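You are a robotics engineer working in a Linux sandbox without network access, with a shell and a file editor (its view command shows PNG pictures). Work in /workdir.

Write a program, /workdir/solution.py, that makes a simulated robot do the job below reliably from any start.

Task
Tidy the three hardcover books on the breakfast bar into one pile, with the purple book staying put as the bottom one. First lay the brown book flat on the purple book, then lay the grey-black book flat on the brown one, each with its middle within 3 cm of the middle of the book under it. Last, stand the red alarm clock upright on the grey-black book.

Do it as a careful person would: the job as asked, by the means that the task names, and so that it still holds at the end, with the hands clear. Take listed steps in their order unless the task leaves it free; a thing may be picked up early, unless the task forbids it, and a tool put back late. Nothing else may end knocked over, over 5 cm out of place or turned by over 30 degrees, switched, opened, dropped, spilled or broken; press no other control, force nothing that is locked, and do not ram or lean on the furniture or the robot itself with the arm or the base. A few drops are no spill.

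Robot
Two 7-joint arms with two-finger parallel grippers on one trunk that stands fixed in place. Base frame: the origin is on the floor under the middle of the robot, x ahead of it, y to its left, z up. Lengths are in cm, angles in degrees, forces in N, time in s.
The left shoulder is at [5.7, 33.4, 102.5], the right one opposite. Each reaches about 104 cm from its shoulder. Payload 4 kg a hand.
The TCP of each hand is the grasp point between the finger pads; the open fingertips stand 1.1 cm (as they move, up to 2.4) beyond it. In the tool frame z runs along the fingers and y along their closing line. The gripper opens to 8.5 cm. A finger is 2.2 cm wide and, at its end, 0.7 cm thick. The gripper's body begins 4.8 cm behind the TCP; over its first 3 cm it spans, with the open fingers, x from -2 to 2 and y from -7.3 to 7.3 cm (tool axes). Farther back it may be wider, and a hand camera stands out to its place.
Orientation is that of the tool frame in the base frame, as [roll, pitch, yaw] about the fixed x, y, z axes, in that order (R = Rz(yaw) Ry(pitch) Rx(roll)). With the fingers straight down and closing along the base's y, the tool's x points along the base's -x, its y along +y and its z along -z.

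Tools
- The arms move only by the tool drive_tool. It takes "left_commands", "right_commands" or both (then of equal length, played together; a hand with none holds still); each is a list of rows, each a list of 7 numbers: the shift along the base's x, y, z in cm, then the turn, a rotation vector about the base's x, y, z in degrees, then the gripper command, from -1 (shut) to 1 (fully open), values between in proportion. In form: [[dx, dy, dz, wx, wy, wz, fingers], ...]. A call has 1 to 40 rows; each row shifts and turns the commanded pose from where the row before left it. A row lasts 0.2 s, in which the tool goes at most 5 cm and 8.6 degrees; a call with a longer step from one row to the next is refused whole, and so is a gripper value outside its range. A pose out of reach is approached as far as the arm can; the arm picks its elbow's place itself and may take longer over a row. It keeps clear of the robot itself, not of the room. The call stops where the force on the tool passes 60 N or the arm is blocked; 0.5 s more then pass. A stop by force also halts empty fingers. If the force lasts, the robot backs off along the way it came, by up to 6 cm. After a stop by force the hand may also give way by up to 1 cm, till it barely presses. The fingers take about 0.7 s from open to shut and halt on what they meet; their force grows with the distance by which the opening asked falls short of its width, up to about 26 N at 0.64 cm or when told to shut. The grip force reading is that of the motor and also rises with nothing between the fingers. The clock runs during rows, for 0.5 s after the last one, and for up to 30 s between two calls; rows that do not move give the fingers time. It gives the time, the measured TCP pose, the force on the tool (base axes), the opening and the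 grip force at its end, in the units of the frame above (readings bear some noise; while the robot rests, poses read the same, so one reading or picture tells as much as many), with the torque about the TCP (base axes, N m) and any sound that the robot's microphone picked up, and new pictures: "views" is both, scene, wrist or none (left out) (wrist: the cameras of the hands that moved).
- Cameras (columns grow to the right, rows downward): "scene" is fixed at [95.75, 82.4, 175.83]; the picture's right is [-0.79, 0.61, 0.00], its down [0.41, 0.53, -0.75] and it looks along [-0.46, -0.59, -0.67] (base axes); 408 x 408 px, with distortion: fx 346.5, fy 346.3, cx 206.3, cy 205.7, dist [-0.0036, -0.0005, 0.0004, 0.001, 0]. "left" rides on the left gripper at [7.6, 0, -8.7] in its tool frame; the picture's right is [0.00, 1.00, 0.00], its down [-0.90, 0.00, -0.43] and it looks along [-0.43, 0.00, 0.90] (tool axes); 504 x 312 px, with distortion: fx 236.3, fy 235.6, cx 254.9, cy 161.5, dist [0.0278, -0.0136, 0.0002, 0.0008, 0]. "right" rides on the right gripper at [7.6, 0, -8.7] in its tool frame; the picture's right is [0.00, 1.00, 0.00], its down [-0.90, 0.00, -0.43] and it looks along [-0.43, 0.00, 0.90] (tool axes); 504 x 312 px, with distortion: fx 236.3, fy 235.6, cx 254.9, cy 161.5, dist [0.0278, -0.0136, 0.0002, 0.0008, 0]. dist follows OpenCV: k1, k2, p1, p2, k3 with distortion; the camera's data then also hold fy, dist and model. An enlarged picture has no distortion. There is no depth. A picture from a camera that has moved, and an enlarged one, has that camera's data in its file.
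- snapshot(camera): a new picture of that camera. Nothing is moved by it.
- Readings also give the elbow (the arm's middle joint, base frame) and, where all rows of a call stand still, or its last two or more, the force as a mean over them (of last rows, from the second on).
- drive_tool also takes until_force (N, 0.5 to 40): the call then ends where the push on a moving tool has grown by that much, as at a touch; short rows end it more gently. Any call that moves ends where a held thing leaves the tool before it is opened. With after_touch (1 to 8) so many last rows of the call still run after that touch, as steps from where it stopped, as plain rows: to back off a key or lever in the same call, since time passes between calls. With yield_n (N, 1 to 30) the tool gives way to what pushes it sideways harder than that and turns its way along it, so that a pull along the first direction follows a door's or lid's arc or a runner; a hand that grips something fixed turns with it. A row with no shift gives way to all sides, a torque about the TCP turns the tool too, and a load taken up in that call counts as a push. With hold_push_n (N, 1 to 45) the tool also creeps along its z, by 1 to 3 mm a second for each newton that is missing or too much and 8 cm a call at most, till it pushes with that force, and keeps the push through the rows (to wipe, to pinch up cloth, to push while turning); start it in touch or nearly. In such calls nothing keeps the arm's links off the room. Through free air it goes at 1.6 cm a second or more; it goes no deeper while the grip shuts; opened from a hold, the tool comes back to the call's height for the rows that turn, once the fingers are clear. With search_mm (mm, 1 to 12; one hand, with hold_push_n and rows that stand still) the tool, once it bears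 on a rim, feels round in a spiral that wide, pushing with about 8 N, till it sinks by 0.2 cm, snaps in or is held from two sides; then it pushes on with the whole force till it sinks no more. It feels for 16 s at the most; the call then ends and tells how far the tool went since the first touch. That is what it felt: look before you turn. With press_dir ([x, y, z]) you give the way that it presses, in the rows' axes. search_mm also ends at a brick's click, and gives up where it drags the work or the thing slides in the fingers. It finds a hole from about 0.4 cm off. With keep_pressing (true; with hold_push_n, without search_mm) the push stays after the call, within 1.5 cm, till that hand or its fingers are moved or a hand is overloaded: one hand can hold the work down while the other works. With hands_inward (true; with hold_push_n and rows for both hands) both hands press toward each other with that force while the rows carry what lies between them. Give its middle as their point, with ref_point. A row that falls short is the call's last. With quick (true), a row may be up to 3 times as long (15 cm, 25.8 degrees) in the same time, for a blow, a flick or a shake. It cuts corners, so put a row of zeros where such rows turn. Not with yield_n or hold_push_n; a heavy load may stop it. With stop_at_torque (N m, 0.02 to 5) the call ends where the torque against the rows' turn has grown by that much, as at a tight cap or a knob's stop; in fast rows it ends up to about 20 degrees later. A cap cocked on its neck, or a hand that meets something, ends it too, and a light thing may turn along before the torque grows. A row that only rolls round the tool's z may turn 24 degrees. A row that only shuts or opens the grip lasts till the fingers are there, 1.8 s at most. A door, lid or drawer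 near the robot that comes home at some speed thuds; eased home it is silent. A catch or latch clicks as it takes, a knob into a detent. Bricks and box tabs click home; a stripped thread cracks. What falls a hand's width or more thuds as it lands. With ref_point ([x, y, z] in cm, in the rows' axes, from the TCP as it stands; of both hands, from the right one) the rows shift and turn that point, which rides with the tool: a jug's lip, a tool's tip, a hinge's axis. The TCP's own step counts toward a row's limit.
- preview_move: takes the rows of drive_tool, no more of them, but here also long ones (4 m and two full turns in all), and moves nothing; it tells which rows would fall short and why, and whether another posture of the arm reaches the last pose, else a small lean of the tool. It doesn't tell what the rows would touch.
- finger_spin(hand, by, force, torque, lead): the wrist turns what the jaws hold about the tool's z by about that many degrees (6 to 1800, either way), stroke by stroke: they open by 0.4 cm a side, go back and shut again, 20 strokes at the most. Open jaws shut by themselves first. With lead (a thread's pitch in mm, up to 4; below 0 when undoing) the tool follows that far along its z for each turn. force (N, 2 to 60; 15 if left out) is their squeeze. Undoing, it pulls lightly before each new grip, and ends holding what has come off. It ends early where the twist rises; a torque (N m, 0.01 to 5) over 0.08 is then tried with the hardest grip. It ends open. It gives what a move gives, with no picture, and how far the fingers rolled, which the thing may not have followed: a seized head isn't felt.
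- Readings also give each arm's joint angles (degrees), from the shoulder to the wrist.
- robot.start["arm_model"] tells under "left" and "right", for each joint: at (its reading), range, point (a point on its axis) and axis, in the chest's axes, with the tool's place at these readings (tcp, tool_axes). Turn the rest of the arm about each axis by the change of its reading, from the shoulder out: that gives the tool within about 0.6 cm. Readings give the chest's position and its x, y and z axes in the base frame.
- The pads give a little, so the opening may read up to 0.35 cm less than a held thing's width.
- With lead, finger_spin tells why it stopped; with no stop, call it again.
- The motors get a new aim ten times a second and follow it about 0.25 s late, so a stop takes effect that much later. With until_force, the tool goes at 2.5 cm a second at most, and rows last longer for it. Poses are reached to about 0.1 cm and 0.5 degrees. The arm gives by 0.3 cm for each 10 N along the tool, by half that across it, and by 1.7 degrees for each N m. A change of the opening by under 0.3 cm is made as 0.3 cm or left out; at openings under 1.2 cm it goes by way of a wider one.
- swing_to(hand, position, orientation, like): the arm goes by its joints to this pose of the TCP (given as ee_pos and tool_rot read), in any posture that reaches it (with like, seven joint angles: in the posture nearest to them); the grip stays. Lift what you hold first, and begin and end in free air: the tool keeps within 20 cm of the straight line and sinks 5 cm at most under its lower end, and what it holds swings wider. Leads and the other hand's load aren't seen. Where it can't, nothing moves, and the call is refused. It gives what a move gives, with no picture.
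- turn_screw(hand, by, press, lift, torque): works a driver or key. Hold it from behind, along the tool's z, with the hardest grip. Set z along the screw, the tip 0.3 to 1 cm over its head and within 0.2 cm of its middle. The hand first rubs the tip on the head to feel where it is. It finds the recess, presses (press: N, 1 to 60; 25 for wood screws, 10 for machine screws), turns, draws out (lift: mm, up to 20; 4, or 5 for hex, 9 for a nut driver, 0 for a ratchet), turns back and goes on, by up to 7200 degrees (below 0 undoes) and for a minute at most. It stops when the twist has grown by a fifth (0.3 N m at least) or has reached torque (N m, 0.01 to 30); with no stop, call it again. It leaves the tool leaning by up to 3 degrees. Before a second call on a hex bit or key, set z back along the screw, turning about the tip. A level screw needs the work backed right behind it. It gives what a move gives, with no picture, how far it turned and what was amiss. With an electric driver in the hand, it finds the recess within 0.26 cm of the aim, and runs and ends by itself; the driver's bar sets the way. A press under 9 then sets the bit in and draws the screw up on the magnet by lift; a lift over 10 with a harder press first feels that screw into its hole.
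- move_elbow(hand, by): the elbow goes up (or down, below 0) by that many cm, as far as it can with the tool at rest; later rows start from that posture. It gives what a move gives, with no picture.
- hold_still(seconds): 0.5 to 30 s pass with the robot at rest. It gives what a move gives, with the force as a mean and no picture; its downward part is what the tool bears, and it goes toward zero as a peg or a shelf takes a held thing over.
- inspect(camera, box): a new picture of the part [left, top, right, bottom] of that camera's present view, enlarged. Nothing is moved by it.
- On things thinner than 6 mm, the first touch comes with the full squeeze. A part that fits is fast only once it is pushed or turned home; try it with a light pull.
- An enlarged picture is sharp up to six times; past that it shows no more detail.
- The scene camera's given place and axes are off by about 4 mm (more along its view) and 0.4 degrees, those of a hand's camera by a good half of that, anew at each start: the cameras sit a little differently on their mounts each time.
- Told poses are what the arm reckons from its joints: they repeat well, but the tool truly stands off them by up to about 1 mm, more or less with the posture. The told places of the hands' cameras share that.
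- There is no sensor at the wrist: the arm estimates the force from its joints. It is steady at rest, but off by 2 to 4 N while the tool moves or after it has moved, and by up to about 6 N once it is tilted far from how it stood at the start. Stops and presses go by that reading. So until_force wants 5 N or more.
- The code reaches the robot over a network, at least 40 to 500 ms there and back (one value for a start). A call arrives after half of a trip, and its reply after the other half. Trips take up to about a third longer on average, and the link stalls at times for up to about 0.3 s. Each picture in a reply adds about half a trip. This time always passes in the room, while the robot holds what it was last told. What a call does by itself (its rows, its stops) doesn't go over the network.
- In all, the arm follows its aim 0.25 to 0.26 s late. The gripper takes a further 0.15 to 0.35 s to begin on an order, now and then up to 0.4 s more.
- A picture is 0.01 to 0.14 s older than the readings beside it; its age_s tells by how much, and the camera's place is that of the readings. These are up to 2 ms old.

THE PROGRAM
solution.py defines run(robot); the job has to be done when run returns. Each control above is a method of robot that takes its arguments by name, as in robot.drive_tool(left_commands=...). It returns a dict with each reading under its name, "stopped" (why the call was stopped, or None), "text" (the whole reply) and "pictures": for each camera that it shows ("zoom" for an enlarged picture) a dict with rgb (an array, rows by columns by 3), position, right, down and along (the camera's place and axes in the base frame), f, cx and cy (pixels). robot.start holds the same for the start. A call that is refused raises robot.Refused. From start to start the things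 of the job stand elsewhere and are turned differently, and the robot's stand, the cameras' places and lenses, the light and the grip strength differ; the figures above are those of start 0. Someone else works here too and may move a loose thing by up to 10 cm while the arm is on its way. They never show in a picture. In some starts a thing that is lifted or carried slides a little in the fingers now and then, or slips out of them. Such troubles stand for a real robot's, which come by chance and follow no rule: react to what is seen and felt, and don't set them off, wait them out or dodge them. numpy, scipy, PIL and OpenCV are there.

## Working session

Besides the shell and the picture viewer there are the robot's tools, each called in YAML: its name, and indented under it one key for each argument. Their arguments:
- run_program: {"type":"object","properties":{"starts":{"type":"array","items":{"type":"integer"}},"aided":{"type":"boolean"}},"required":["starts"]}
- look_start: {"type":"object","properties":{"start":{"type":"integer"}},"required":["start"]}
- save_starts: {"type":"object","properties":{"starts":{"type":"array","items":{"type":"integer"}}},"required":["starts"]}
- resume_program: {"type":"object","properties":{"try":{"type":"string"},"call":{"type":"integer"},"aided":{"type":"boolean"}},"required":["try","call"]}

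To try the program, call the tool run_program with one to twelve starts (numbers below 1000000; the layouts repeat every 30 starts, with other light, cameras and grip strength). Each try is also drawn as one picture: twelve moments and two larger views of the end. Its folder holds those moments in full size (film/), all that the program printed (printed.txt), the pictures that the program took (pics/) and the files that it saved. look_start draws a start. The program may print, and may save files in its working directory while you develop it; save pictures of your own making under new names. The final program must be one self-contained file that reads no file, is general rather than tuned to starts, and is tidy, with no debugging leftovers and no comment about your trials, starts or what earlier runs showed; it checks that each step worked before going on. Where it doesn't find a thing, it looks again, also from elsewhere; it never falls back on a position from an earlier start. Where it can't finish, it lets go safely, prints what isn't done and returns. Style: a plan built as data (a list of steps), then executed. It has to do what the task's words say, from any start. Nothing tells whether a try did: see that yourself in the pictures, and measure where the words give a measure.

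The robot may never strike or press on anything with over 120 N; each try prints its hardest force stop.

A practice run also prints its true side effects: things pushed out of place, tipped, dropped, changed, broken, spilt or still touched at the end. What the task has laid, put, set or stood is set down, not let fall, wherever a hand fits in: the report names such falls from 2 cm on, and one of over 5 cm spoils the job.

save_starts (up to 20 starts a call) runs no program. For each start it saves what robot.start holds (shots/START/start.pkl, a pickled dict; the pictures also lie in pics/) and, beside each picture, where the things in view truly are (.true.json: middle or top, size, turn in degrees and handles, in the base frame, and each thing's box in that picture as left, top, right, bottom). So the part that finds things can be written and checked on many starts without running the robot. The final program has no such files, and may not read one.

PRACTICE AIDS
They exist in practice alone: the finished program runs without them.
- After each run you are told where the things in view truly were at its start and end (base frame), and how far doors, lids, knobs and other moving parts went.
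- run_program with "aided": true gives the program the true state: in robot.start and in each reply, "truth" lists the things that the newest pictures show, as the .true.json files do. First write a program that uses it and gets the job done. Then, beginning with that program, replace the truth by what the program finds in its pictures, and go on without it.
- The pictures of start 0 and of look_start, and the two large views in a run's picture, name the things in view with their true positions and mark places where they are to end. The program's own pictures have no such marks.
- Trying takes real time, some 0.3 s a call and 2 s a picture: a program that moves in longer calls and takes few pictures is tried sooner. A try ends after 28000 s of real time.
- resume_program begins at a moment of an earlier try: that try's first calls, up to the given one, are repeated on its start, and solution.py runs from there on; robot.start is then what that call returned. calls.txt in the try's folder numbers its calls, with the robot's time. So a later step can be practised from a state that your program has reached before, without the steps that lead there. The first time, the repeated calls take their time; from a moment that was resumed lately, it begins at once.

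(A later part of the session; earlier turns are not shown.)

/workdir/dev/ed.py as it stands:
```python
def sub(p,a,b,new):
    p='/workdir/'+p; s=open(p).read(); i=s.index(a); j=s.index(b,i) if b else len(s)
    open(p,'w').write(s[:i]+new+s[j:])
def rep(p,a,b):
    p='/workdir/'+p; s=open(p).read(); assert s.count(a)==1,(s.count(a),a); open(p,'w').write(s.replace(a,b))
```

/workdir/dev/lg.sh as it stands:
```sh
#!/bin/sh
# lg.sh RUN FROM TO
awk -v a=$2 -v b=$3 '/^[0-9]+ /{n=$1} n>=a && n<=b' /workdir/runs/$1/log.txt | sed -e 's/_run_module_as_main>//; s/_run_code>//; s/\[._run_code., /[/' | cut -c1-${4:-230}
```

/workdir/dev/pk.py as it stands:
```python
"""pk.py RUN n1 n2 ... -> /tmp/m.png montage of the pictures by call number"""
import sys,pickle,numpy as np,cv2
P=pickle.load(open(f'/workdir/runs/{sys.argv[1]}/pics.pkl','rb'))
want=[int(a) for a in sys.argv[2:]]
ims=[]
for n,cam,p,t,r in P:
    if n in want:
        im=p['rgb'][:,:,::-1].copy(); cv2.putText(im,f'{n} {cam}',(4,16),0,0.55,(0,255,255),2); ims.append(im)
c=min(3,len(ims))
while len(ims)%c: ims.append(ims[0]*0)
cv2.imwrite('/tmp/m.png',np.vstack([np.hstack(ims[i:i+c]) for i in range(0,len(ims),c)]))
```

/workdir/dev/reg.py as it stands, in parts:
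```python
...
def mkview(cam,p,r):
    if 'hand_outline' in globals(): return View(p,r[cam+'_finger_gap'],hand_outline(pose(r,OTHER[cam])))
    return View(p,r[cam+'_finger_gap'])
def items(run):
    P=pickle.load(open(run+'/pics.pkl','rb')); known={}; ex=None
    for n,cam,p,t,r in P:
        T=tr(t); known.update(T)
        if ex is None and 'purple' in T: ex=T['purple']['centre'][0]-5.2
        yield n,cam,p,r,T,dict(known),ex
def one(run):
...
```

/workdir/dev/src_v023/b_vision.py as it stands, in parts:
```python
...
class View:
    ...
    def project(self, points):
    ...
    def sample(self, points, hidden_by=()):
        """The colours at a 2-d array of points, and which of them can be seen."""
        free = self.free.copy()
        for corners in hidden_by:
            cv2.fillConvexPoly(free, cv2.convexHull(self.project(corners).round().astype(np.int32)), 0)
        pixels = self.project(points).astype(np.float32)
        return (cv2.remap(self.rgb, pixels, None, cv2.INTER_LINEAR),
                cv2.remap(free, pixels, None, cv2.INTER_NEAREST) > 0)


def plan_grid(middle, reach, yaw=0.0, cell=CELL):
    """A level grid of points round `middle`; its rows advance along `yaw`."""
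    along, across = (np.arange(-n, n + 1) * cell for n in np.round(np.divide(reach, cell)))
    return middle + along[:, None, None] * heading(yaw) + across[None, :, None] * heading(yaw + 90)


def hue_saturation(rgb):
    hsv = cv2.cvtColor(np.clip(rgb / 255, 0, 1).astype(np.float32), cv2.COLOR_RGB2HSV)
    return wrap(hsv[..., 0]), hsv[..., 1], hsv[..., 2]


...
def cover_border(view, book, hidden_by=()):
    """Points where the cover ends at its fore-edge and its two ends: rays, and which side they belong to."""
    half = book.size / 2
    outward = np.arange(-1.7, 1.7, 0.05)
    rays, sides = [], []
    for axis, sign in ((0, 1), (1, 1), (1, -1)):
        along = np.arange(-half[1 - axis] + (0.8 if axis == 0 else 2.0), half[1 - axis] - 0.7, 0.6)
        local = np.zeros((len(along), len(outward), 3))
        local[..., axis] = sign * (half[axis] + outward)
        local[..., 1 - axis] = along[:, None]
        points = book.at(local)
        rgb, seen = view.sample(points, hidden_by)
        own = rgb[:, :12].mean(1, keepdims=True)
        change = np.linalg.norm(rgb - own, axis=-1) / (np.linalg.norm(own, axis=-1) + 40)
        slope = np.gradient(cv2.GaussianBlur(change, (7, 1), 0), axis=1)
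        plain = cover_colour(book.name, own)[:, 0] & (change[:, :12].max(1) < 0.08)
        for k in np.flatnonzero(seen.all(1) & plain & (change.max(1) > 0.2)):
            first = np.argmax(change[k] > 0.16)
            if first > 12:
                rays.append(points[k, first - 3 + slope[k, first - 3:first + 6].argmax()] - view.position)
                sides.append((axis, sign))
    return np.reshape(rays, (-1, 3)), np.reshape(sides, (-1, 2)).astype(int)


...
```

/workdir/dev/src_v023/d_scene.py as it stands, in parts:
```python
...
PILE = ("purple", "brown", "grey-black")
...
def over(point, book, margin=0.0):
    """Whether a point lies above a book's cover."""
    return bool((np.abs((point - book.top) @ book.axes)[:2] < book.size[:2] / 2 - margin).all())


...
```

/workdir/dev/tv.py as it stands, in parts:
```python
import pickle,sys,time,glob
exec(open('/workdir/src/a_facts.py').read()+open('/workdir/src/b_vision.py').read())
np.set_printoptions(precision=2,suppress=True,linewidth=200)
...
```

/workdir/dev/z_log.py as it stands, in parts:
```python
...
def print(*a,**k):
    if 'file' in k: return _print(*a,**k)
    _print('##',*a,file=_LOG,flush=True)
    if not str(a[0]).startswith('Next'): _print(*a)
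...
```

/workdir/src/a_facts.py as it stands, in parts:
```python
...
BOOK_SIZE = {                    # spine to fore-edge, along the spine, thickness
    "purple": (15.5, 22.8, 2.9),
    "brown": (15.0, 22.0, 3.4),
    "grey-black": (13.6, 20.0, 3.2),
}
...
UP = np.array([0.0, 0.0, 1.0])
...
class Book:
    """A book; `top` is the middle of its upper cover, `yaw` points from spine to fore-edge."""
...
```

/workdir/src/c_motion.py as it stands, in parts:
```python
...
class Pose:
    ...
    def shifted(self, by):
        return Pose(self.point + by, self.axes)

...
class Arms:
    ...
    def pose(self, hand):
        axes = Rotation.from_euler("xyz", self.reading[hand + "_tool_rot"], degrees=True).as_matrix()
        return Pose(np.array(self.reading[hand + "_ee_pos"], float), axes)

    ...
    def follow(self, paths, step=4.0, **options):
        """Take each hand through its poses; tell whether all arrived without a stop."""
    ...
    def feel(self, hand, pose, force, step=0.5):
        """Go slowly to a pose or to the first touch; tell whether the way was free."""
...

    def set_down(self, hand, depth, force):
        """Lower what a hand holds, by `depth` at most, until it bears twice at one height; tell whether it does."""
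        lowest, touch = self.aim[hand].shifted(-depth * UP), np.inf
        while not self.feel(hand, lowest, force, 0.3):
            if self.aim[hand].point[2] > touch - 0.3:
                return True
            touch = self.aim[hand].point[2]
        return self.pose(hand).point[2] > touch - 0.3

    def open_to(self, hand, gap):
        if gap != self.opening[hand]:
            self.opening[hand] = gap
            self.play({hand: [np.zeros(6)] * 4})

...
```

```bash
cd /workdir; sh dev/lg.sh 026_start30 106 200 210 | grep -v 'snap.*\] $' | grep 'book brown\|book grey\|clock\|TRUTH\|##' | cut -c1-220 | tail -48; sh dev/lg.sh 026_start16 140 200 210 | grep 'clock' | cut -c1-220 | tail -24
```

```text
      clock True [87.06 18.21 91.5 ] [51.43  0.72  1.  ] err (array([0.06, 0.51, 0.1 ]), 2)
      book grey-black True [ 71.29 -16.24  94.7 ] [-0.  0.  0.] err [ 0.39 -0.04  0.  ]
      book brown True [72.08  7.69 97.8 ] [0.8 0.  0. ] err [0.28 0.29 0.  ]
## Next: lay the grey-black book on the brown book
      book grey-black True [ 71.4  -16.67  94.7 ] [-0.4  0.   0. ] err [ 0.5  -0.47  0.  ]
      book grey-black True [ 71.37 -16.7   94.7 ] [-0.5  0.   0. ] err [ 0.47 -0.5   0.  ]
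129 snap right ['lay_book', 'take_book', 'view'] TRUTH grey-black=[68.7, -16.2, 93.1] yaw0.0 tilt90 z[91.5, 94.7]
      book grey-black True [ 69.14 -16.61  94.7 ] [-0.6  0.   0. ] err [ 0.44 -0.41  0.  ]
133 snap right ['bring_book', 'aim_book', 'view'] TRUTH grey-black=[68.8, -16.1, 101.4] yaw-61.0 tilt90 z[99.7, 103.1]
      book brown True [72.35  7.59 97.8 ] [0.4 0.  0. ] err [0.55 0.19 0.  ]
138 snap right ['bring_book', 'aim_book', 'view'] TRUTH grey-black=[67.2, 8.1, 101.4] yaw-67.0 tilt90 z[99.8, 103.1]
      book brown True [72.35  7.59 97.8 ] [0.4 0.  0. ] err [0.55 0.19 0.  ]
146 snap left ['survey', 'views_from', 'view'] TRUTH grey-black=[67.2, 8.1, 99.4] yaw10.0 tilt90 z[97.8, 101.0]
      clock True [87.08 18.23 91.5 ] [52.21  0.72  1.  ] err (array([0.08, 0.53, 0.1 ]), 3)
      book grey-black True [ 67.41   8.44 101.  ] [0.4 0.  0. ] err [0.21 0.34 0.  ]
      book brown True [72.35  7.59 97.8 ] [0.4 0.  0. ] err [0.55 0.19 0.  ]
## Next: centre the grey-black book on the brown book
157 snap left ['survey', 'views_from', 'view'] TRUTH grey-black=[72.3, 8.2, 99.4] yaw24.0 tilt90 z[97.8, 101.0]
      clock True [87.1  18.14 91.5 ] [50.98  0.73  1.  ] err (array([0.1 , 0.44, 0.1 ]), 2)
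      book grey-black True [ 72.62   8.6  101.  ] [1.4 0.  0. ] err [0.32 0.4  0.  ]
      book brown True [72.35  7.59 97.8 ] [0.4 0.  0. ] err [0.55 0.19 0.  ]
## Next: stand the alarm clock on the grey-black book
159 t=261.2 stand_clock>move right n=3 p=[63.43, -22.35, 124.01] r=[-157.1, -28.2, -11.1] F=[-1.5, 1.0, -1.5] gap=8.53 q=[-14, 17, -24, 63, -7, 68, -12] 
160 t=263.1 stand_clock>hook_clock>move left n=6 p=[78.99, 24.7, 115.55] r=[-179.7, -50.2, -39.5] F=[1.0, 0.7, 2.8] gap=8.53 q=[-23, 38, -35, 59, -13, 49, 47] 
      clock True [86.72 18.15 91.5 ] [48.19  0.79  1.  ] err (array([-0.28,  0.45,  0.1 ]), -1)
162 t=266.5 stand_clock>hook_clock>move left n=12 p=[78.35, 25.79, 110.6] r=[-107.9, 0.2, -131.8] F=[0.7, 0.9, 3.7] gap=1.81 q=[-49, 62, -79, 83, 17, 16, 136] 
      clock True [86.5  17.84 91.5 ] [49.83  0.89  1.  ] err (array([-0.5 ,  0.14,  0.1 ]), 1)
      clock True [86.6  17.94 91.5 ] [47.12  0.83  1.  ] err (array([-0.4 ,  0.24,  0.1 ]), -2)
164 t=268.2 stand_clock>hook_clock>move left n=3 p=[83.87, 20.48, 108.12] r=[-108.0, 0.1, -132.1] F=[0.3, 1.2, 4.0] gap=1.81 q=[-37, 65, -74, 74, 18, 15, 135] 
      clock True [86.56 17.51 91.5 ] [59.57  0.91  1.  ] err (array([-0.44, -0.19,  0.1 ]), 11)
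      clock True [86.58 17.9  91.5 ] [48.23  0.85  1.  ] err (array([-0.42,  0.2 ,  0.1 ]), -1)
166 t=269.6 stand_clock>hook_clock>move left n=1 p=[84.19, 20.17, 108.03] r=[-108.0, 0.2, -132.0] F=[0.4, 1.5, 4.1] gap=1.81 q=[-37, 65, -74, 73, 18, 15, 135] 
167 t=271.0 hook_clock>take_handle>move left n=4 p=[86.68, 17.94, 106.83] r=[-108.0, 0.1, -132.0] F=[0.5, 2.5, 3.8] gap=1.81 q=[-32, 67, -72, 68, 19, 15, 135] 
168 t=272.8 hook_clock>take_handle>open_to left n=4 p=[86.67, 17.92, 106.83] r=[-108.0, 0.1, -132.1] F=[0.4, 2.7, 3.7] gap=0.36 q=[-32, 67, -72, 68, 19, 15, 135] 
      book grey-black False [ 72.62   8.6  101.  ] [1.4 0.  0. ] err [0.32 0.4  0.  ]
170 t=275.1 stand_clock>move left n=8 p=[86.7, 17.86, 117.84] r=[-108.1, 0.1, -132.0] F=[0.6, 1.6, 0.6] gap=0.36 q=[-29, 58, -73, 58, 17, 27, 130] 
171 t=278.1 stand_clock>move left n=12 p=[71.89, 9.21, 117.85] r=[-108.3, 0.2, -130.0] F=[0.3, 0.5, 0.7] gap=0.36 q=[-34, 37, -66, 94, 12, 2, 114] 
172 t=280.4 stand_clock>set_down>feel left n=9 p=[71.94, 9.24, 116.31] r=[-108.2, 0.2, -130.1] F=[0.8, 0.3, 4.5] gap=0.36 q=[-33, 38, -66, 95, 13, -1, 114] STOP  the force on the tool changed by as much as 
173 t=281.7 stand_clock>set_down>feel left n=3 p=[71.97, 9.25, 116.31] r=[-108.2, 0.1, -130.1] F=[0.5, 0.3, 5.3] gap=0.36 q=[-33, 38, -66, 95, 14, -1, 113] STOP  the force on the tool changed by as much as 
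174 t=282.9 stand_clock>move left n=3 p=[72.76, 8.63, 116.35] r=[-108.1, 0.2, -130.0] F=[0.4, 3.4, 7.4] gap=0.36 q=[-31, 39, -64, 93, 14, 0, 113] 
175 t=285.6 stand_clock>unhook_clock>open_to left n=4 p=[72.74, 8.64, 116.37] r=[-108.3, 0.1, -130.1] F=[0.1, 2.3, 3.6] gap=1.81 q=[-31, 39, -64, 93, 14, 0, 113] 
176 t=287.6 stand_clock>unhook_clock>move left n=7 p=[69.39, 11.29, 117.23] r=[-108.2, 0.1, -130.1] F=[1.6, 0.7, 3.4] gap=1.81 q=[-40, 37, -72, 99, 14, 0, 113] 
177 snap left ['stand_clock', 'unhook_clock', 'view'] TRUTH clock=[72.3, 9.1, 108.6] yaw50.0 tilt4 z[100.7, 116.4]
      clock True [ 71.92   9.03 101.  ] [55.61  0.9   1.  ] err (array([-0.38, -0.07,  0.1 ]), 6)
      clock True [ 72.4    9.35 101.  ] [52.7   0.72  1.  ] err (array([0.1 , 0.25, 0.1 ]), 3)
      book grey-black True [ 72.7    8.46 101.  ] [2.6 0.  0. ] err [0.4  0.26 0.  ]
      book brown True [72.35  7.59 97.8 ] [0.4 0.  0. ] err [0.55 0.19 0.  ]
## Done: the books are piled and the clock stands on them.
      clock True [87.25  9.42 91.5 ] [127.86   0.8    1.  ] err (array([ 0.15, -0.18,  0.1 ]), -2)
166 t=293.8 stand_clock>hook_clock>move right n=12 p=[77.69, 3.26, 110.61] r=[108.1, -0.1, 122.8] F=[1.3, -0.4, -0.5] gap=1.75 q=[36, 36, 20, 87, 48, -23, 37] 
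167 snap right ['stand_clock', 'hook_clock', 'view'] 
      clock True [87.16  9.83 91.5 ] [122.03   0.91   1.  ] err (array([0.06, 0.23, 0.1 ]), -8)
      clock True [87.24  9.62 91.5 ] [125.84   0.84   1.  ] err (array([0.14, 0.02, 0.1 ]), -4)
168 t=295.7 stand_clock>hook_clock>move right n=3 p=[84.07, 7.58, 108.1] r=[108.2, -0.1, 122.8] F=[0.6, 0.7, -1.2] gap=1.75 q=[31, 47, 13, 70, 56, -16, 29] 
169 snap right ['stand_clock', 'hook_clock', 'view'] 
      clock True [87.01  9.75 91.5 ] [126.11   0.93   1.  ] err (array([-0.09,  0.15,  0.1 ]), -4)
      clock True [87.09  9.69 91.5 ] [125.86   0.86   1.  ] err (array([-0.01,  0.09,  0.1 ]), -4)
170 t=297.3 stand_clock>hook_clock>move right n=1 p=[84.31, 7.91, 108.08] r=[108.1, -0.1, 122.8] F=[0.0, 0.2, -0.9] gap=1.75 q=[31, 47, 13, 69, 56, -15, 29] 
171 t=298.7 hook_clock>take_handle>move right n=4 p=[87.13, 9.7, 106.84] r=[108.2, -0.1, 122.8] F=[0.2, -0.5, -0.7] gap=1.75 q=[28, 52, 5, 60, 66, -10, 23] 
172 t=300.6 hook_clock>take_handle>open_to right n=4 p=[87.11, 9.73, 106.84] r=[107.7, 0.2, 122.8] F=[0.7, -0.5, -0.4] gap=0.34 q=[29, 52, 8, 60, 63, -11, 25] 
173 snap left ['stand_clock', 'view'] TRUTH clock=[87.2, 9.9, 99.2] yaw127.0 tilt3 z[91.3, 107.1]
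174 t=304.1 stand_clock>move right n=8 p=[87.11, 9.62, 117.96] r=[107.9, -0.2, 122.7] F=[1.3, -0.3, -3.5] gap=0.34 q=[34, 48, 24, 49, 112, -21, -37] 
175 t=307.6 stand_clock>move right n=14 p=[71.57, -2.95, 117.92] r=[107.7, 0.0, 125.0] F=[1.5, 0.4, -3.5] gap=0.34 q=[20, 22, 4, 96, 64, -20, 31] 
176 t=310.0 stand_clock>set_down>feel right n=9 p=[71.61, -2.87, 116.41] r=[107.4, 0.0, 125.0] F=[0.8, -0.6, -1.4] gap=0.34 q=[22, 23, 6, 97, 58, -22, 38] STOP  the force on the tool changed by as much as 
177 t=311.3 stand_clock>set_down>feel right n=3 p=[71.58, -2.91, 116.41] r=[107.4, 0.0, 125.1] F=[1.4, 0.1, -1.0] gap=0.34 q=[22, 22, 6, 97, 58, -22, 38] STOP  the force on the tool changed by as much as 
178 t=312.5 stand_clock>move right n=3 p=[72.4, -2.32, 116.3] r=[107.9, -0.2, 125.1] F=[-0.8, -1.4, -0.6] gap=0.34 q=[21, 24, 4, 95, 61, -21, 35] 
179 t=314.4 stand_clock>unhook_clock>open_to right n=4 p=[72.39, -2.29, 116.28] r=[107.9, -0.2, 125.1] F=[0.3, -0.4, -1.8] gap=1.79 q=[21, 24, 5, 95, 60, -21, 35] 
180 t=317.2 stand_clock>unhook_clock>move right n=7 p=[68.86, -4.64, 117.39] r=[107.9, -0.1, 125.1] F=[1.9, -0.6, -1.0] gap=1.79 q=[20, 18, 4, 102, 61, -22, 36] 
181 snap right ['stand_clock', 'unhook_clock', 'view'] TRUTH clock=[72.5, -2.2, 108.6] yaw126.0 tilt4 z[100.7, 116.4]
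      clock True [ 72.3   -2.07 101.  ] [123.06   0.93   1.  ] err (array([-0.2 ,  0.13,  0.1 ]), -3)
      clock True [ 72.67  -2.22 101.  ] [123.81   0.73   1.  ] err (array([ 0.17, -0.02,  0.1 ]), -2)
## Done: the books are piled and the clock stands on them.
```

View /workdir/runs/026_start30/film.png

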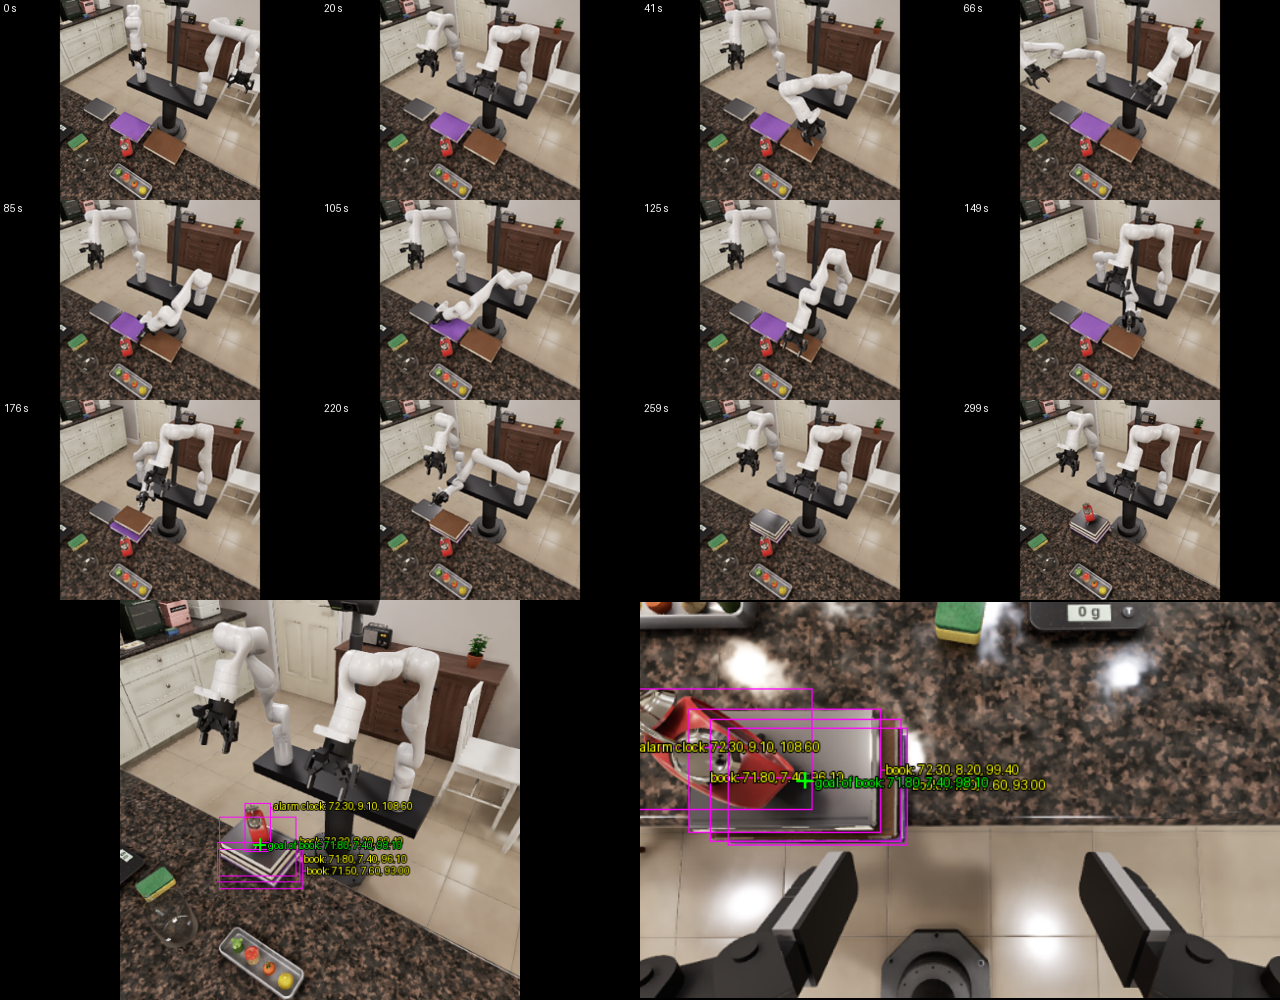

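```bash
cd /workdir; cat dev/reg.py; cat dev/reg2.py; cat dev/unseen.py; nproc
```

```text
"""Regression of local book tracking on saved pictures: from the true place and from wrong guesses."""
import pickle,sys,glob,time
from multiprocessing import Pool
exec(''.join(open(f'/workdir/src/{f}.py').read() for f in ('a_facts','b_vision','c_motion','d_scene')))
np.set_printoptions(precision=2,suppress=True,linewidth=200)
NM={220:'brown',228:'purple',200:'grey-black'}
def tr(T):
    o={}
    for t in T or []:
        if t['name']=='book':o[NM[round(max(t['size'])*10)]]=t
        if t['name']=='alarm clock':o['clock']=t
    return o
def pose(r,h): return Pose(np.array(r[h+'_ee_pos']),Rotation.from_euler('xyz',r[h+'_tool_rot'],degrees=True).as_matrix())
def mkview(cam,p,r):
    if 'hand_outline' in globals(): return View(p,r[cam+'_finger_gap'],hand_outline(pose(r,OTHER[cam])))
    return View(p,r[cam+'_finger_gap'])
def items(run):
    P=pickle.load(open(run+'/pics.pkl','rb')); known={}; ex=None
    for n,cam,p,t,r in P:
        T=tr(t); known.update(T)
        if ex is None and 'purple' in T: ex=T['purple']['centre'][0]-5.2
        yield n,cam,p,r,T,dict(known),ex
def one(run):
    out=[]; seen=set()
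    for n,cam,p,r,T,known,ex in items(run):
        if abs(p['along'][2])<0.6 or ex is None: continue
        v=mkview(cam,p,r); edge=Edge(np.array([ex,0,BAR_TOP]),0.0)
        B={k:Book(k,np.array(t['centre'])+[0,0,BOOK_SIZE[k][2]/2]) for k,t in known.items() if k!='clock'}
        for k in T:
            if k=='clock' or abs(T[k]['tilt']-90)>6: continue
            if any(o!=k and B[o].top[2]>B[k].top[2]+1 and over(B[o].top,B[k]) for o in B): continue
            px=v.project(B[k].top)
            if not(-40<px[0]<544 and -20<px[1]<312): continue
            key=(k,cam,tuple(np.round(B[k].top)),tuple(np.round(v.position/2)),tuple(np.round(pose(r,OTHER[cam]).point/4)))
            if key in seen: continue
            seen.add(key)
            hid=[B[o].corners(0.3) for o in B if PILE.index(o)>PILE.index(k)]
            if 'clock' in known: hid.append(Clock(np.array(known['clock']['centre'])-7.6*UP,known['clock']['yaw']).corners())
            errs=[]
            for d in((0.3,-0.3),(-4,0.5),(0,5),(-5,-4)):
                b=track_book([v],replace(B[k],top=B[k].top+[d[0],d[1],0]),hidden_by=hid,edge=edge)
                errs.append(np.linalg.norm(b.top-B[k].top) if b else np.nan)
            out.append((run.split('/')[-1],n,cam,k,px.round(),np.array(errs)))
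    return out
if __name__=='__main__':
    runs=[r for a in sys.argv[1:] for r in sorted(glob.glob('/workdir/runs/'+a))]
    t0=time.time()
    with Pool() as pool: R=sum(pool.map(one,runs,1),[])
    for k in PILE:
        E=np.array([r[5] for r in R if r[3]==k])
        print(k,len(E),'unseen',np.isnan(E).sum(0),'wrong',(E>1.0).sum(0),'median',np.nanmedian(E).round(2))
    bad=[r for r in R if (r[5]>1.0).any()]
    for r in bad[:25]: print(*r)
    pickle.dump(R,open('/tmp/reg.pkl','wb')); print(round(time.time()-t0),'s')
"""Replay the surveys of saved runs (pairs of lookout views) through Scene, against the truth."""
import sys
exec(open('/workdir/dev/reg.py').read().split("if __name__")[0])
def one(run):
    L=list(items(run)); out=[]; sc=Scene(None)
    for a,b in zip(L,L[1:]):
        if not(a[1]=='left' and b[1]=='right' and b[0]==a[0]+1) or b[6] is None: continue
        known=b[5]; V=[mkview(x[1],x[2],x[3]) for x in (a,b)]
        if len(known)<4 or abs(V[0].axes[2,2])<0.995: continue
        sc.edge=Edge(np.array([b[6],0,BAR_TOP]),0.0)
        for k in PILE:
            t=np.array(known[k]['centre'])+[0,0,BOOK_SIZE[k][2]/2]
            if k in sc.books and np.linalg.norm(sc.books[k].top-t)>12: sc.books[k]=Book(k,t+[1,-1,0])
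        ct=np.array(known['clock']['centre'])-7.6*UP
        if sc.clock and np.linalg.norm(sc.clock.foot-ct)>9 and known['clock']['tilt']<20: sc.clock=replace(sc.clock,foot=ct+[1,1,0])
        if 'purple' not in sc.books: sc.update_book(V,'purple',True)
        t0=time.process_time()
        ok=sc.update_clock(V); c=sc.clock
        e=np.linalg.norm((c.foot-ct)[:2]) if ok else np.nan
        out.append((run[-12:],a[0],'clock',e if known['clock']['tilt']<20 else 0,ok and (round(c.match,2),c.upright),known['clock']['tilt']))
        for k in reversed(PILE):
            ok=sc.update_book(V,k,True)
            e=np.linalg.norm(sc.books[k].at([0,0,-BOOK_SIZE[k][2]/2])-known[k]['centre']) if ok else np.nan
            out.append((run[-12:],a[0],k,e,sc.is_covered(k),round(time.process_time()-t0,1)))
    return out
if __name__=='__main__':
    runs=[r for a in sys.argv[1:] for r in sorted(glob.glob('/workdir/runs/'+a))]
    with Pool() as pool: R=sum(pool.map(one,runs,1),[])
    for k in PILE+('clock',):
        E=np.array([r[3] for r in R if r[2]==k]); print(k,len(E),'unseen',np.isnan(E).sum(),'wrong',(E>1.0).sum(),'median',np.nanmedian(E).round(2))
    print('upright match',np.percentile([r[4][0] for r in R if r[2]=='clock' and r[4] and r[5]<20],[0,5,50,100]), 'time',np.percentile([r[5] for r in R if r[2]=='purple'],[50,100]))
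    for r in [r for r in R if not r[3]<1.0 or r[2]=='clock' and (r[5]>20 or not r[4][1])][:40]: print(*r)
import pickle,numpy as np
R=pickle.load(open('/tmp/reg.pkl','rb'))
u=[r for r in R if np.isnan(r[5]).any()]
print(' '.join(f"{r[0][:3]}_{r[0][9:]}:{r[1]}:{r[3][0]}({int(r[4][0])},{int(r[4][1])};{int(np.isnan(r[5]).sum())})" for r in u if 15<r[4][0]<490 and r[4][1]<250))
2
```

```bash
cd /workdir; timeout 280 python3 dev/reg.py '023_start1[3-8]' '026_*' 2>&1 | tail -12; python3 dev/unseen.py
cat > /tmp/e3.py <<'E'
exec(open('dev/ed.py').read())
rep('src/b_vision.py','''        """The colours at a 2-d array of points, and which of them can be seen."""
        free = self.free.copy()
        for corners in hidden_by:
            cv2.fillConvexPoly(free, cv2.convexHull(self.project(corners).round().astype(np.int32)), 0)
''','''        """The colours at a level grid of points, and which of them can be seen past these boxes."""
        free, level = self.free.copy(), points[..., 2].min()
        for corners in hidden_by:
            if corners[:, 2].max() > level:
                standing_out = self.project(np.maximum(corners, [-np.inf, -np.inf, level]))
                cv2.fillConvexPoly(free, cv2.convexHull(standing_out.round().astype(np.int32)), 0)
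''')
rep('src/b_vision.py','''np.flatnonzero(seen.all(1) & plain & (change.max(1) > 0.2)):
            first = np.argmax(change[k] > 0.16)
            if first > 12:''','''np.flatnonzero(plain & (change.max(1) > 0.2)):
            first = np.argmax(change[k] > 0.16)
            if first > 12 and seen[k, :first + 6].all():''')
sub('src/c_motion.py','    def set_down','    def open_to','''    def set_down(self, hand, depth, force):
        """Lower what a hand holds, by `depth` at most, to a touch that it can't get past; tell whether there is one."""
        lowest = self.aim[hand].shifted(-depth * UP)
        while not self.feel(hand, lowest, force, 0.3):
            touch = self.aim[hand]
            self.feel(hand, touch.shifted(-0.7 * UP), force, 0.3)
            if self.pose(hand).point[2] > touch.point[2] - 0.4:
                self.follow({hand: [touch]})
                return True
        return False

''')
E
python3 /tmp/e3.py;  timeout 280 python3 dev/reg.py '023_start1[3-8]' '026_*' 2>&1 | tail -12; python3 dev/unseen.py
```

```text
purple 77 unseen [15 15 15 15] wrong [0 0 0 0] median 0.33
brown 162 unseen [2 3 2 3] wrong [0 0 0 0] median 0.27
grey-black 172 unseen [21 26 28 31] wrong [0 5 2 1] median 0.37
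023_start14 14 left grey-black [524. 148.] [0.5   nan 2.4  0.51]
023_start14 16 left grey-black [524. 148.] [0.51  nan 2.38 0.51]
023_start14 42 left grey-black [526. 147.] [0.52 2.39 0.52 0.52]
023_start17 25 left grey-black [526. 148.] [0.35 0.35 0.35 2.23]
023_start18 14 left grey-black [525. 148.] [0.76 2.64 0.75  nan]
023_start18 16 left grey-black [525. 148.] [0.74 2.63 0.75  nan]
023_start18 21 left grey-black [525. 148.] [0.75 2.62 0.74  nan]
023_start18 26 left grey-black [525. 148.] [0.75 2.63 0.75  nan]
54 s
023_13:69:g(122,168;3) 023_13:78:g(114,166;4) 023_13:89:g(118,138;4) 023_13:100:g(145,145;4) 023_15:113:g(75,244;4) 023_15:135:g(144,148;4) 023_16:141:g(364,148;4) 023_17:100:g(143,144;3) 023_18:101:g(147,148;4) 023_18:114:g(466,183;4) 026_16:58:p(364,148;4) 026_16:61:p(386,121;4) 026_16:64:p(369,150;4) 026_16:71:p(334,149;4) 026_16:73:p(334,149;4) 026_16:82:p(334,149;4) 026_16:148:g(116,138;1) 026_16:173:g(365,148;3) 026_30:60:p(332,120;4) 026_30:81:p(340,148;4) 026_30:83:p(340,148;4) 026_30:88:p(340,148;4) 026_30:94:p(339,148;4) 026_30:169:g(142,144;4) 026_35:38:p(429,193;4) 026_35:39:p(85,194;4) 026_35:41:p(358,117;4) 026_35:42:p(153,117;4)
brown 162 unseen [2 3 2 3] wrong [0 0 0 0] median 0.28
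grey-black 172 unseen [18 25 26 27] wrong [1 5 2 2] median 0.38
023_start14 14 left grey-black [524. 148.] [0.5   nan 2.4  0.51]
023_start14 16 left grey-black [524. 148.] [0.51  nan 2.38 0.51]
023_start14 42 left grey-black [526. 147.] [0.52 2.39 0.52 0.52]
023_start15 4 left grey-black [535. 148.] [2.28  nan  nan 2.29]
023_start17 25 left grey-black [526. 148.] [0.35 0.35 0.35 2.23]
023_start18 14 left grey-black [525. 148.] [0.76 2.64 0.75  nan]
023_start18 16 left grey-black [525. 148.] [0.74 2.63 0.75  nan]
023_start18 21 left grey-black [525. 148.] [0.75 2.62 0.74  nan]
023_start18 26 left grey-black [525. 148.] [0.75 2.63 0.75  nan]
55 s
023_13:69:g(122,168;3) 023_13:78:g(114,166;4) 023_13:89:g(118,138;4) 023_13:100:g(145,145;4) 023_15:113:g(75,244;4) 023_15:135:g(144,148;4) 023_16:116:g(442,222;1) 023_16:141:g(364,148;4) 023_17:100:g(143,144;3) 023_18:114:g(466,183;4) 026_16:173:g(365,148;3)
```

```bash
cd /workdir; cat dev/ev.py; python3 dev/ev.py 023_13:69:g 023_13:100:g 023_15:135:g 023_16:141:g
```

```text
import sys
sys.argv,args=sys.argv[:1],sys.argv[1:]
exec(open('/workdir/dev/reg.py').read().split("if __name__")[0])
tiles=[]
for a in args:
    run,n0,k=a.split(':'); k={'g':'grey-black','b':'brown','p':'purple'}[k]
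    for n,cam,p,r,T,known,ex in items('/workdir/runs/'+run.replace('_','_start')):
        if n!=int(n0): continue
        v=mkview(cam,p,r); edge=Edge(np.array([ex,0,BAR_TOP]),0.0)
        b=Book(k,np.array(known[k]['centre'])+[0,0,BOOK_SIZE[k][2]/2])
        g=plan_grid(b.top,(16,20))[::-1,::-1]; rgb,seen=v.sample(g)
        ev=(cover_evidence(k,rgb)&seen)
        big=cv2.resize(v.sample(plan_grid(b.top,(16,20),cell=0.4/3)[::-1,::-1])[0],(303,243)).astype(np.uint8)
        s,held,vis=search_book(v,b,(14,14),30,edge=edge)
        f,sup=fit_book([v],s); f0,sup0=fit_book([v],b)
        print(a,'search',(s.top-b.top)[:2],s.yaw,round(held,2),round(vis,2),'fit',(f.top-b.top)[:2],np.round(sup,2),'from truth',(f0.top-b.top)[:2],np.round(sup0,2))
        rays,sides=cover_border(v,f0)[:2]
        for q in v.position+rays: cv2.circle(big,(int(151-(q[1]-b.top[1])*7.5),int(121-(q[0]-b.top[0])*7.5)),1,(0,255,0),-1)
        cv2.putText(big,a,(3,12),0,0.45,(255,255,0),1)
        tiles.append(np.vstack([big,cv2.resize(np.dstack([ev*255,ev*255,np.maximum(ev*255,~seen*120)]).astype(np.uint8),(303,243),interpolation=0)]))
c=min(5,len(tiles))
while len(tiles)%c: tiles.append(tiles[0]*0)
cv2.imwrite('/tmp/m.png',np.vstack([np.hstack(tiles[i:i+c]) for i in range(0,len(tiles),c)])[:,:,::-1])Traceback (most recent call last):
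  File "/workdir/dev/ev.py", line 14, in <module>
    s,held,vis=search_book(v,b,(14,14),30,edge=edge)
               ~~~~~~~~~~~^^^^^^^^^^^^^^^^^^^^^^^^^^
  File "<string>", line 208, in search_book
TypeError: 'View' object is not iterable
```

```bash
cd /workdir; sed -i 's/search_book(v,b/search_book([v],b/' dev/ev.py; python3 dev/ev.py 023_13:69:g 023_13:100:g 023_15:135:g 023_16:141:g 023_17:100:g
```

```text
023_13:69:g search [-1.81 -0.85] 25.0 0.23 0.51 fit [0.03 0.01] [10  4  6] from truth [ 0.21 -0.13] [9 1 5]
023_13:100:g search [13.3  14.32] -20.0 0.35 1.0 fit [11.23 15.5 ] [7 0 5] from truth [1.66 0.39] [1 1 4]
023_15:135:g search [ 0.02 14.05] -5.0 0.81 0.96 fit [ 1.64 14.17] [4 1 5] from truth [0.04 0.18] [ 7  1 14]
023_16:141:g search [  6.49 -14.37] -30.0 0.7 1.0 fit [  7.09 -13.91] [13  3  0] from truth [0.66 0.05] [ 2 19  7]
023_17:100:g search [ 0.72 14.34] 10.0 0.81 0.98 fit [ 2.16 15.46] [8 1 7] from truth [-0.35 -0.06] [ 9  4 18]
```

View /tmp/m.png

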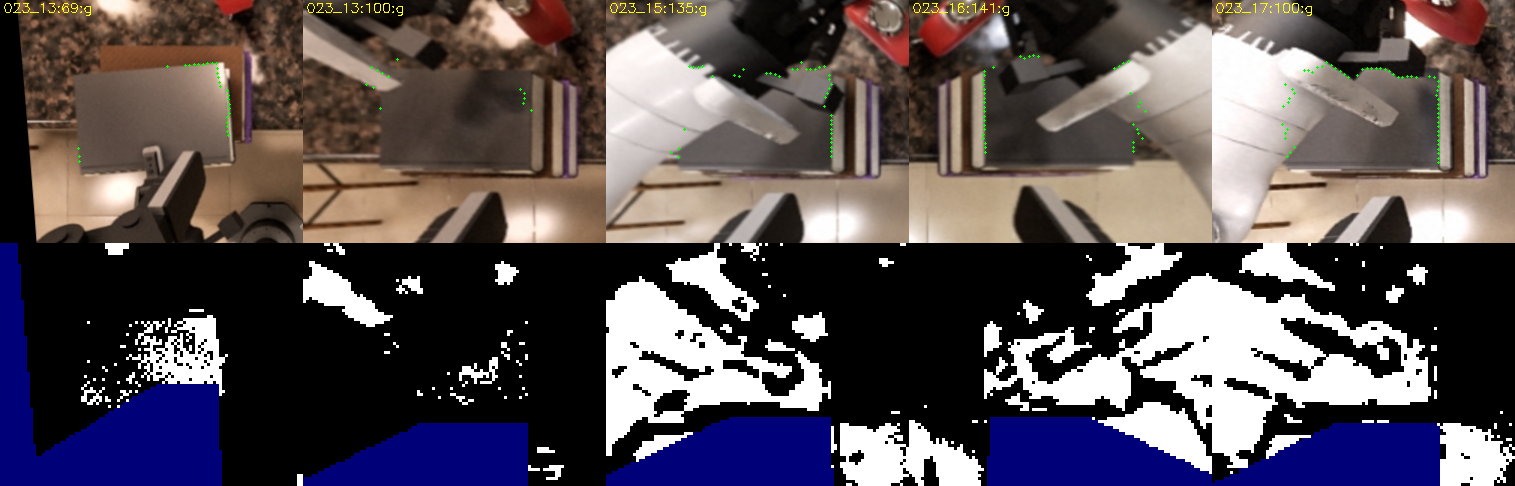

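```bash
cd /workdir; cat > dev/col.py <<'E'
import sys
exec(open('/workdir/dev/reg.py').read().split("if __name__")[0])
rows=[]
for run in sorted(glob.glob('/workdir/runs/02[036]_*')):
    done=set()
    for n,cam,p,r,T,known,ex in items(run):
        if abs(p['along'][2])<0.995 or len(known)<4: continue
        v=mkview(cam,p,r)
        B={k:Book(k,np.array(t['centre'])+[0,0,BOOK_SIZE[k][2]/2]) for k,t in known.items() if k!='clock'}
        for k in PILE:
            if any(o!=k and B[o].top[2]>B[k].top[2]+1 and over(B[o].top,B[k],-3) for o in B) or known['clock']['centre'][2]>104: continue
            key=(cam,k,B[k].top[2]>96)
            if key in done: continue
            rgb,seen=v.sample(plan_grid(B[k].top,(5,8)))
            if seen.mean()<0.6: continue
            done.add(key)
            c=rgb[seen]; h,s,val=hue_saturation(c[None])
            im=v.rgb
            fing=np.vstack([im[250:300,70:120].reshape(-1,3),im[250:300,390:440].reshape(-1,3)])
            rows.append((k,run[-11:],cam[0],n,np.median(c,0).round(),np.percentile(s,[10,50,90]),np.median(h).round(),np.median(fing,0),im[:150].reshape(-1,3).mean(0).round()))
pickle.dump(rows,open('/tmp/col.pkl','wb'))
for k in PILE[::-1]:
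    R=sorted([r for r in rows if r[0]==k],key=lambda r:r[5][1])
    for r in R[:4]+R[-9:]: print(*r)
    print('hue range',min(r[6] for r in R),max(r[6] for r in R))
E
python3 dev/col.py; python3 dev/pk.py 023_start13 10 11 69 78 89 100
```

```text
grey-black /023_start6 r 86 [101.  99.  99.] [0.02 0.03 0.04] -8.0 [59. 56. 54.] [99. 84. 74.]
grey-black /020_start6 r 94 [99. 96. 97.] [0.02 0.03 0.04] -11.0 [58.  55.5 53. ] [97. 82. 72.]
grey-black /020_start5 r 94 [92. 90. 92.] [0.02 0.03 0.04] -66.0 [48. 46. 47.] [90. 77. 70.]
grey-black /020_start5 r 8 [86. 84. 86.] [0.02 0.03 0.04] -62.0 [42. 41. 42.] [85. 72. 74.]
grey-black 023_start14 l 119 [107.  94.  90.] [0.15 0.16 0.17] 14.0 [72. 62. 57.] [116.  92.  78.]
grey-black 023_start13 l 77 [89. 80. 74.] [0.15 0.16 0.19] 24.0 [60. 52. 45.] [97. 78. 65.]
grey-black 023_start35 l 77 [122. 108.  99.] [0.17 0.18 0.19] 24.0 [70. 62. 54.] [124. 102.  85.]
grey-black 023_start16 r 85 [89. 78. 72.] [0.17 0.19 0.2 ] 21.0 [39. 33. 28.] [86. 64. 51.]
grey-black 023_start16 r 8 [92. 81. 75.] [0.18 0.19 0.2 ] 21.0 [39. 34. 29.] [92. 68. 64.]
grey-black 026_start16 r 8 [92. 81. 74.] [0.18 0.19 0.2 ] 21.0 [39. 33. 29.] [91. 68. 63.]
grey-black 026_start16 r 123 [87. 76. 70.] [0.18 0.2  0.21] 21.0 [38. 32. 28.] [83. 62. 49.]
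grey-black 023_start13 r 64 [103.  87.  79.] [0.22 0.24 0.25] 21.0 [62. 51. 44.] [101.  76.  60.]
grey-black 023_start13 r 8 [93. 78. 71.] [0.23 0.24 0.26] 21.0 [54. 44. 37.] [93. 68. 61.]
hue range -119.0 35.0
brown /020_start4 r 37 [101.  71.  51.] [0.48 0.5  0.52] 23.0 [38. 39. 39.] [72. 63. 61.]
brown 023_start15 l 7 [143.  99.  71.] [0.48 0.51 0.53] 23.0 [65. 62. 61.] [114.  92.  90.]
brown 023_start15 l 46 [147. 101.  72.] [0.48 0.51 0.53] 23.0 [68. 65. 64.] [121.  98.  96.]
brown /020_start6 r 72 [131.  90.  63.] [0.5  0.52 0.53] 24.0 [57. 54. 52.] [96. 81. 75.]
brown 023_start16 l 7 [124.  79.  51.] [0.57 0.59 0.61] 23.0 [45. 39. 35.] [92. 71. 66.]
brown 026_start16 l 7 [124.  79.  51.] [0.57 0.59 0.61] 23.0 [45. 40. 35.] [92. 71. 66.]
brown 023_start13 l 25 [143.  91.  59.] [0.57 0.59 0.6 ] 23.0 [65. 56. 49.] [112.  87.  79.]
brown 023_start34 l 7 [105.  66.  43.] [0.57 0.6  0.61] 22.0 [44. 38. 36.] [85. 65. 61.]
brown 023_start16 l 46 [114.  72.  46.] [0.58 0.6  0.62] 23.0 [41. 36. 32.] [88. 68. 63.]
brown 023_start34 l 25 [101.  63.  40.] [0.58 0.6  0.62] 22.0 [42. 37. 34.] [81. 63. 58.]
brown 023_start16 r 60 [125.  76.  47.] [0.6  0.62 0.63] 22.0 [40. 34. 30.] [91. 68. 59.]
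brown 026_start16 r 96 [124.  76.  47.] [0.6  0.62 0.63] 22.0 [39. 34. 29.] [91. 69. 59.]
brown 023_start13 r 39 [124.  73.  44.] [0.62 0.64 0.67] 22.0 [57. 47. 40.] [95. 71. 59.]
hue range 22.0 25.0
purple 026_start35 l 7 [198. 127. 209.] [0.35 0.39 0.43] -68.0 [74. 65. 57.] [135. 107.  96.]
purple 023_start35 l 7 [197. 127. 209.] [0.36 0.39 0.43] -68.0 [74. 65. 57.] [135. 107.  96.]
purple 023_start35 r 8 [175. 118. 197.] [0.36 0.4  0.42] -76.0 [61. 57. 51.] [114.  96.  90.]
purple 026_start35 r 8 [175. 118. 196.] [0.36 0.4  0.42] -76.0 [60. 56. 50.] [114.  96.  89.]
purple 023_start16 l 7 [156.  96. 180.] [0.46 0.46 0.47] -77.0 [45. 39. 35.] [92. 71. 66.]
purple 023_start18 r 8 [136.  87. 165.] [0.46 0.47 0.49] -82.0 [52. 48. 45.] [79. 65. 64.]
purple 023_start18 l 7 [146.  94. 181.] [0.46 0.48 0.5 ] -84.0 [55. 52. 48.] [103.  86.  81.]
purple /020_start5 l 7 [159. 101. 197.] [0.46 0.49 0.51] -84.0 [59. 54. 54.] [105.  85.  84.]
purple /020_start4 l 7 [131.  84. 164.] [0.47 0.49 0.5 ] -85.0 [40. 39. 37.] [86. 71. 69.]
purple /020_start4 r 8 [133.  88. 172.] [0.48 0.49 0.5 ] -88.0 [39. 39. 39.] [76. 65. 68.]
purple /020_start5 r 8 [128.  84. 163.] [0.46 0.49 0.51] -87.0 [42. 41. 42.] [85. 72. 74.]
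purple 023_start34 l 7 [135.  81. 160.] [0.48 0.49 0.51] -79.0 [44. 38. 36.] [85. 65. 61.]
purple 023_start34 r 8 [143.  86. 172.] [0.49 0.5  0.51] -81.0 [43. 39. 37.] [81. 64. 64.]
hue range -88.0 -60.0
```

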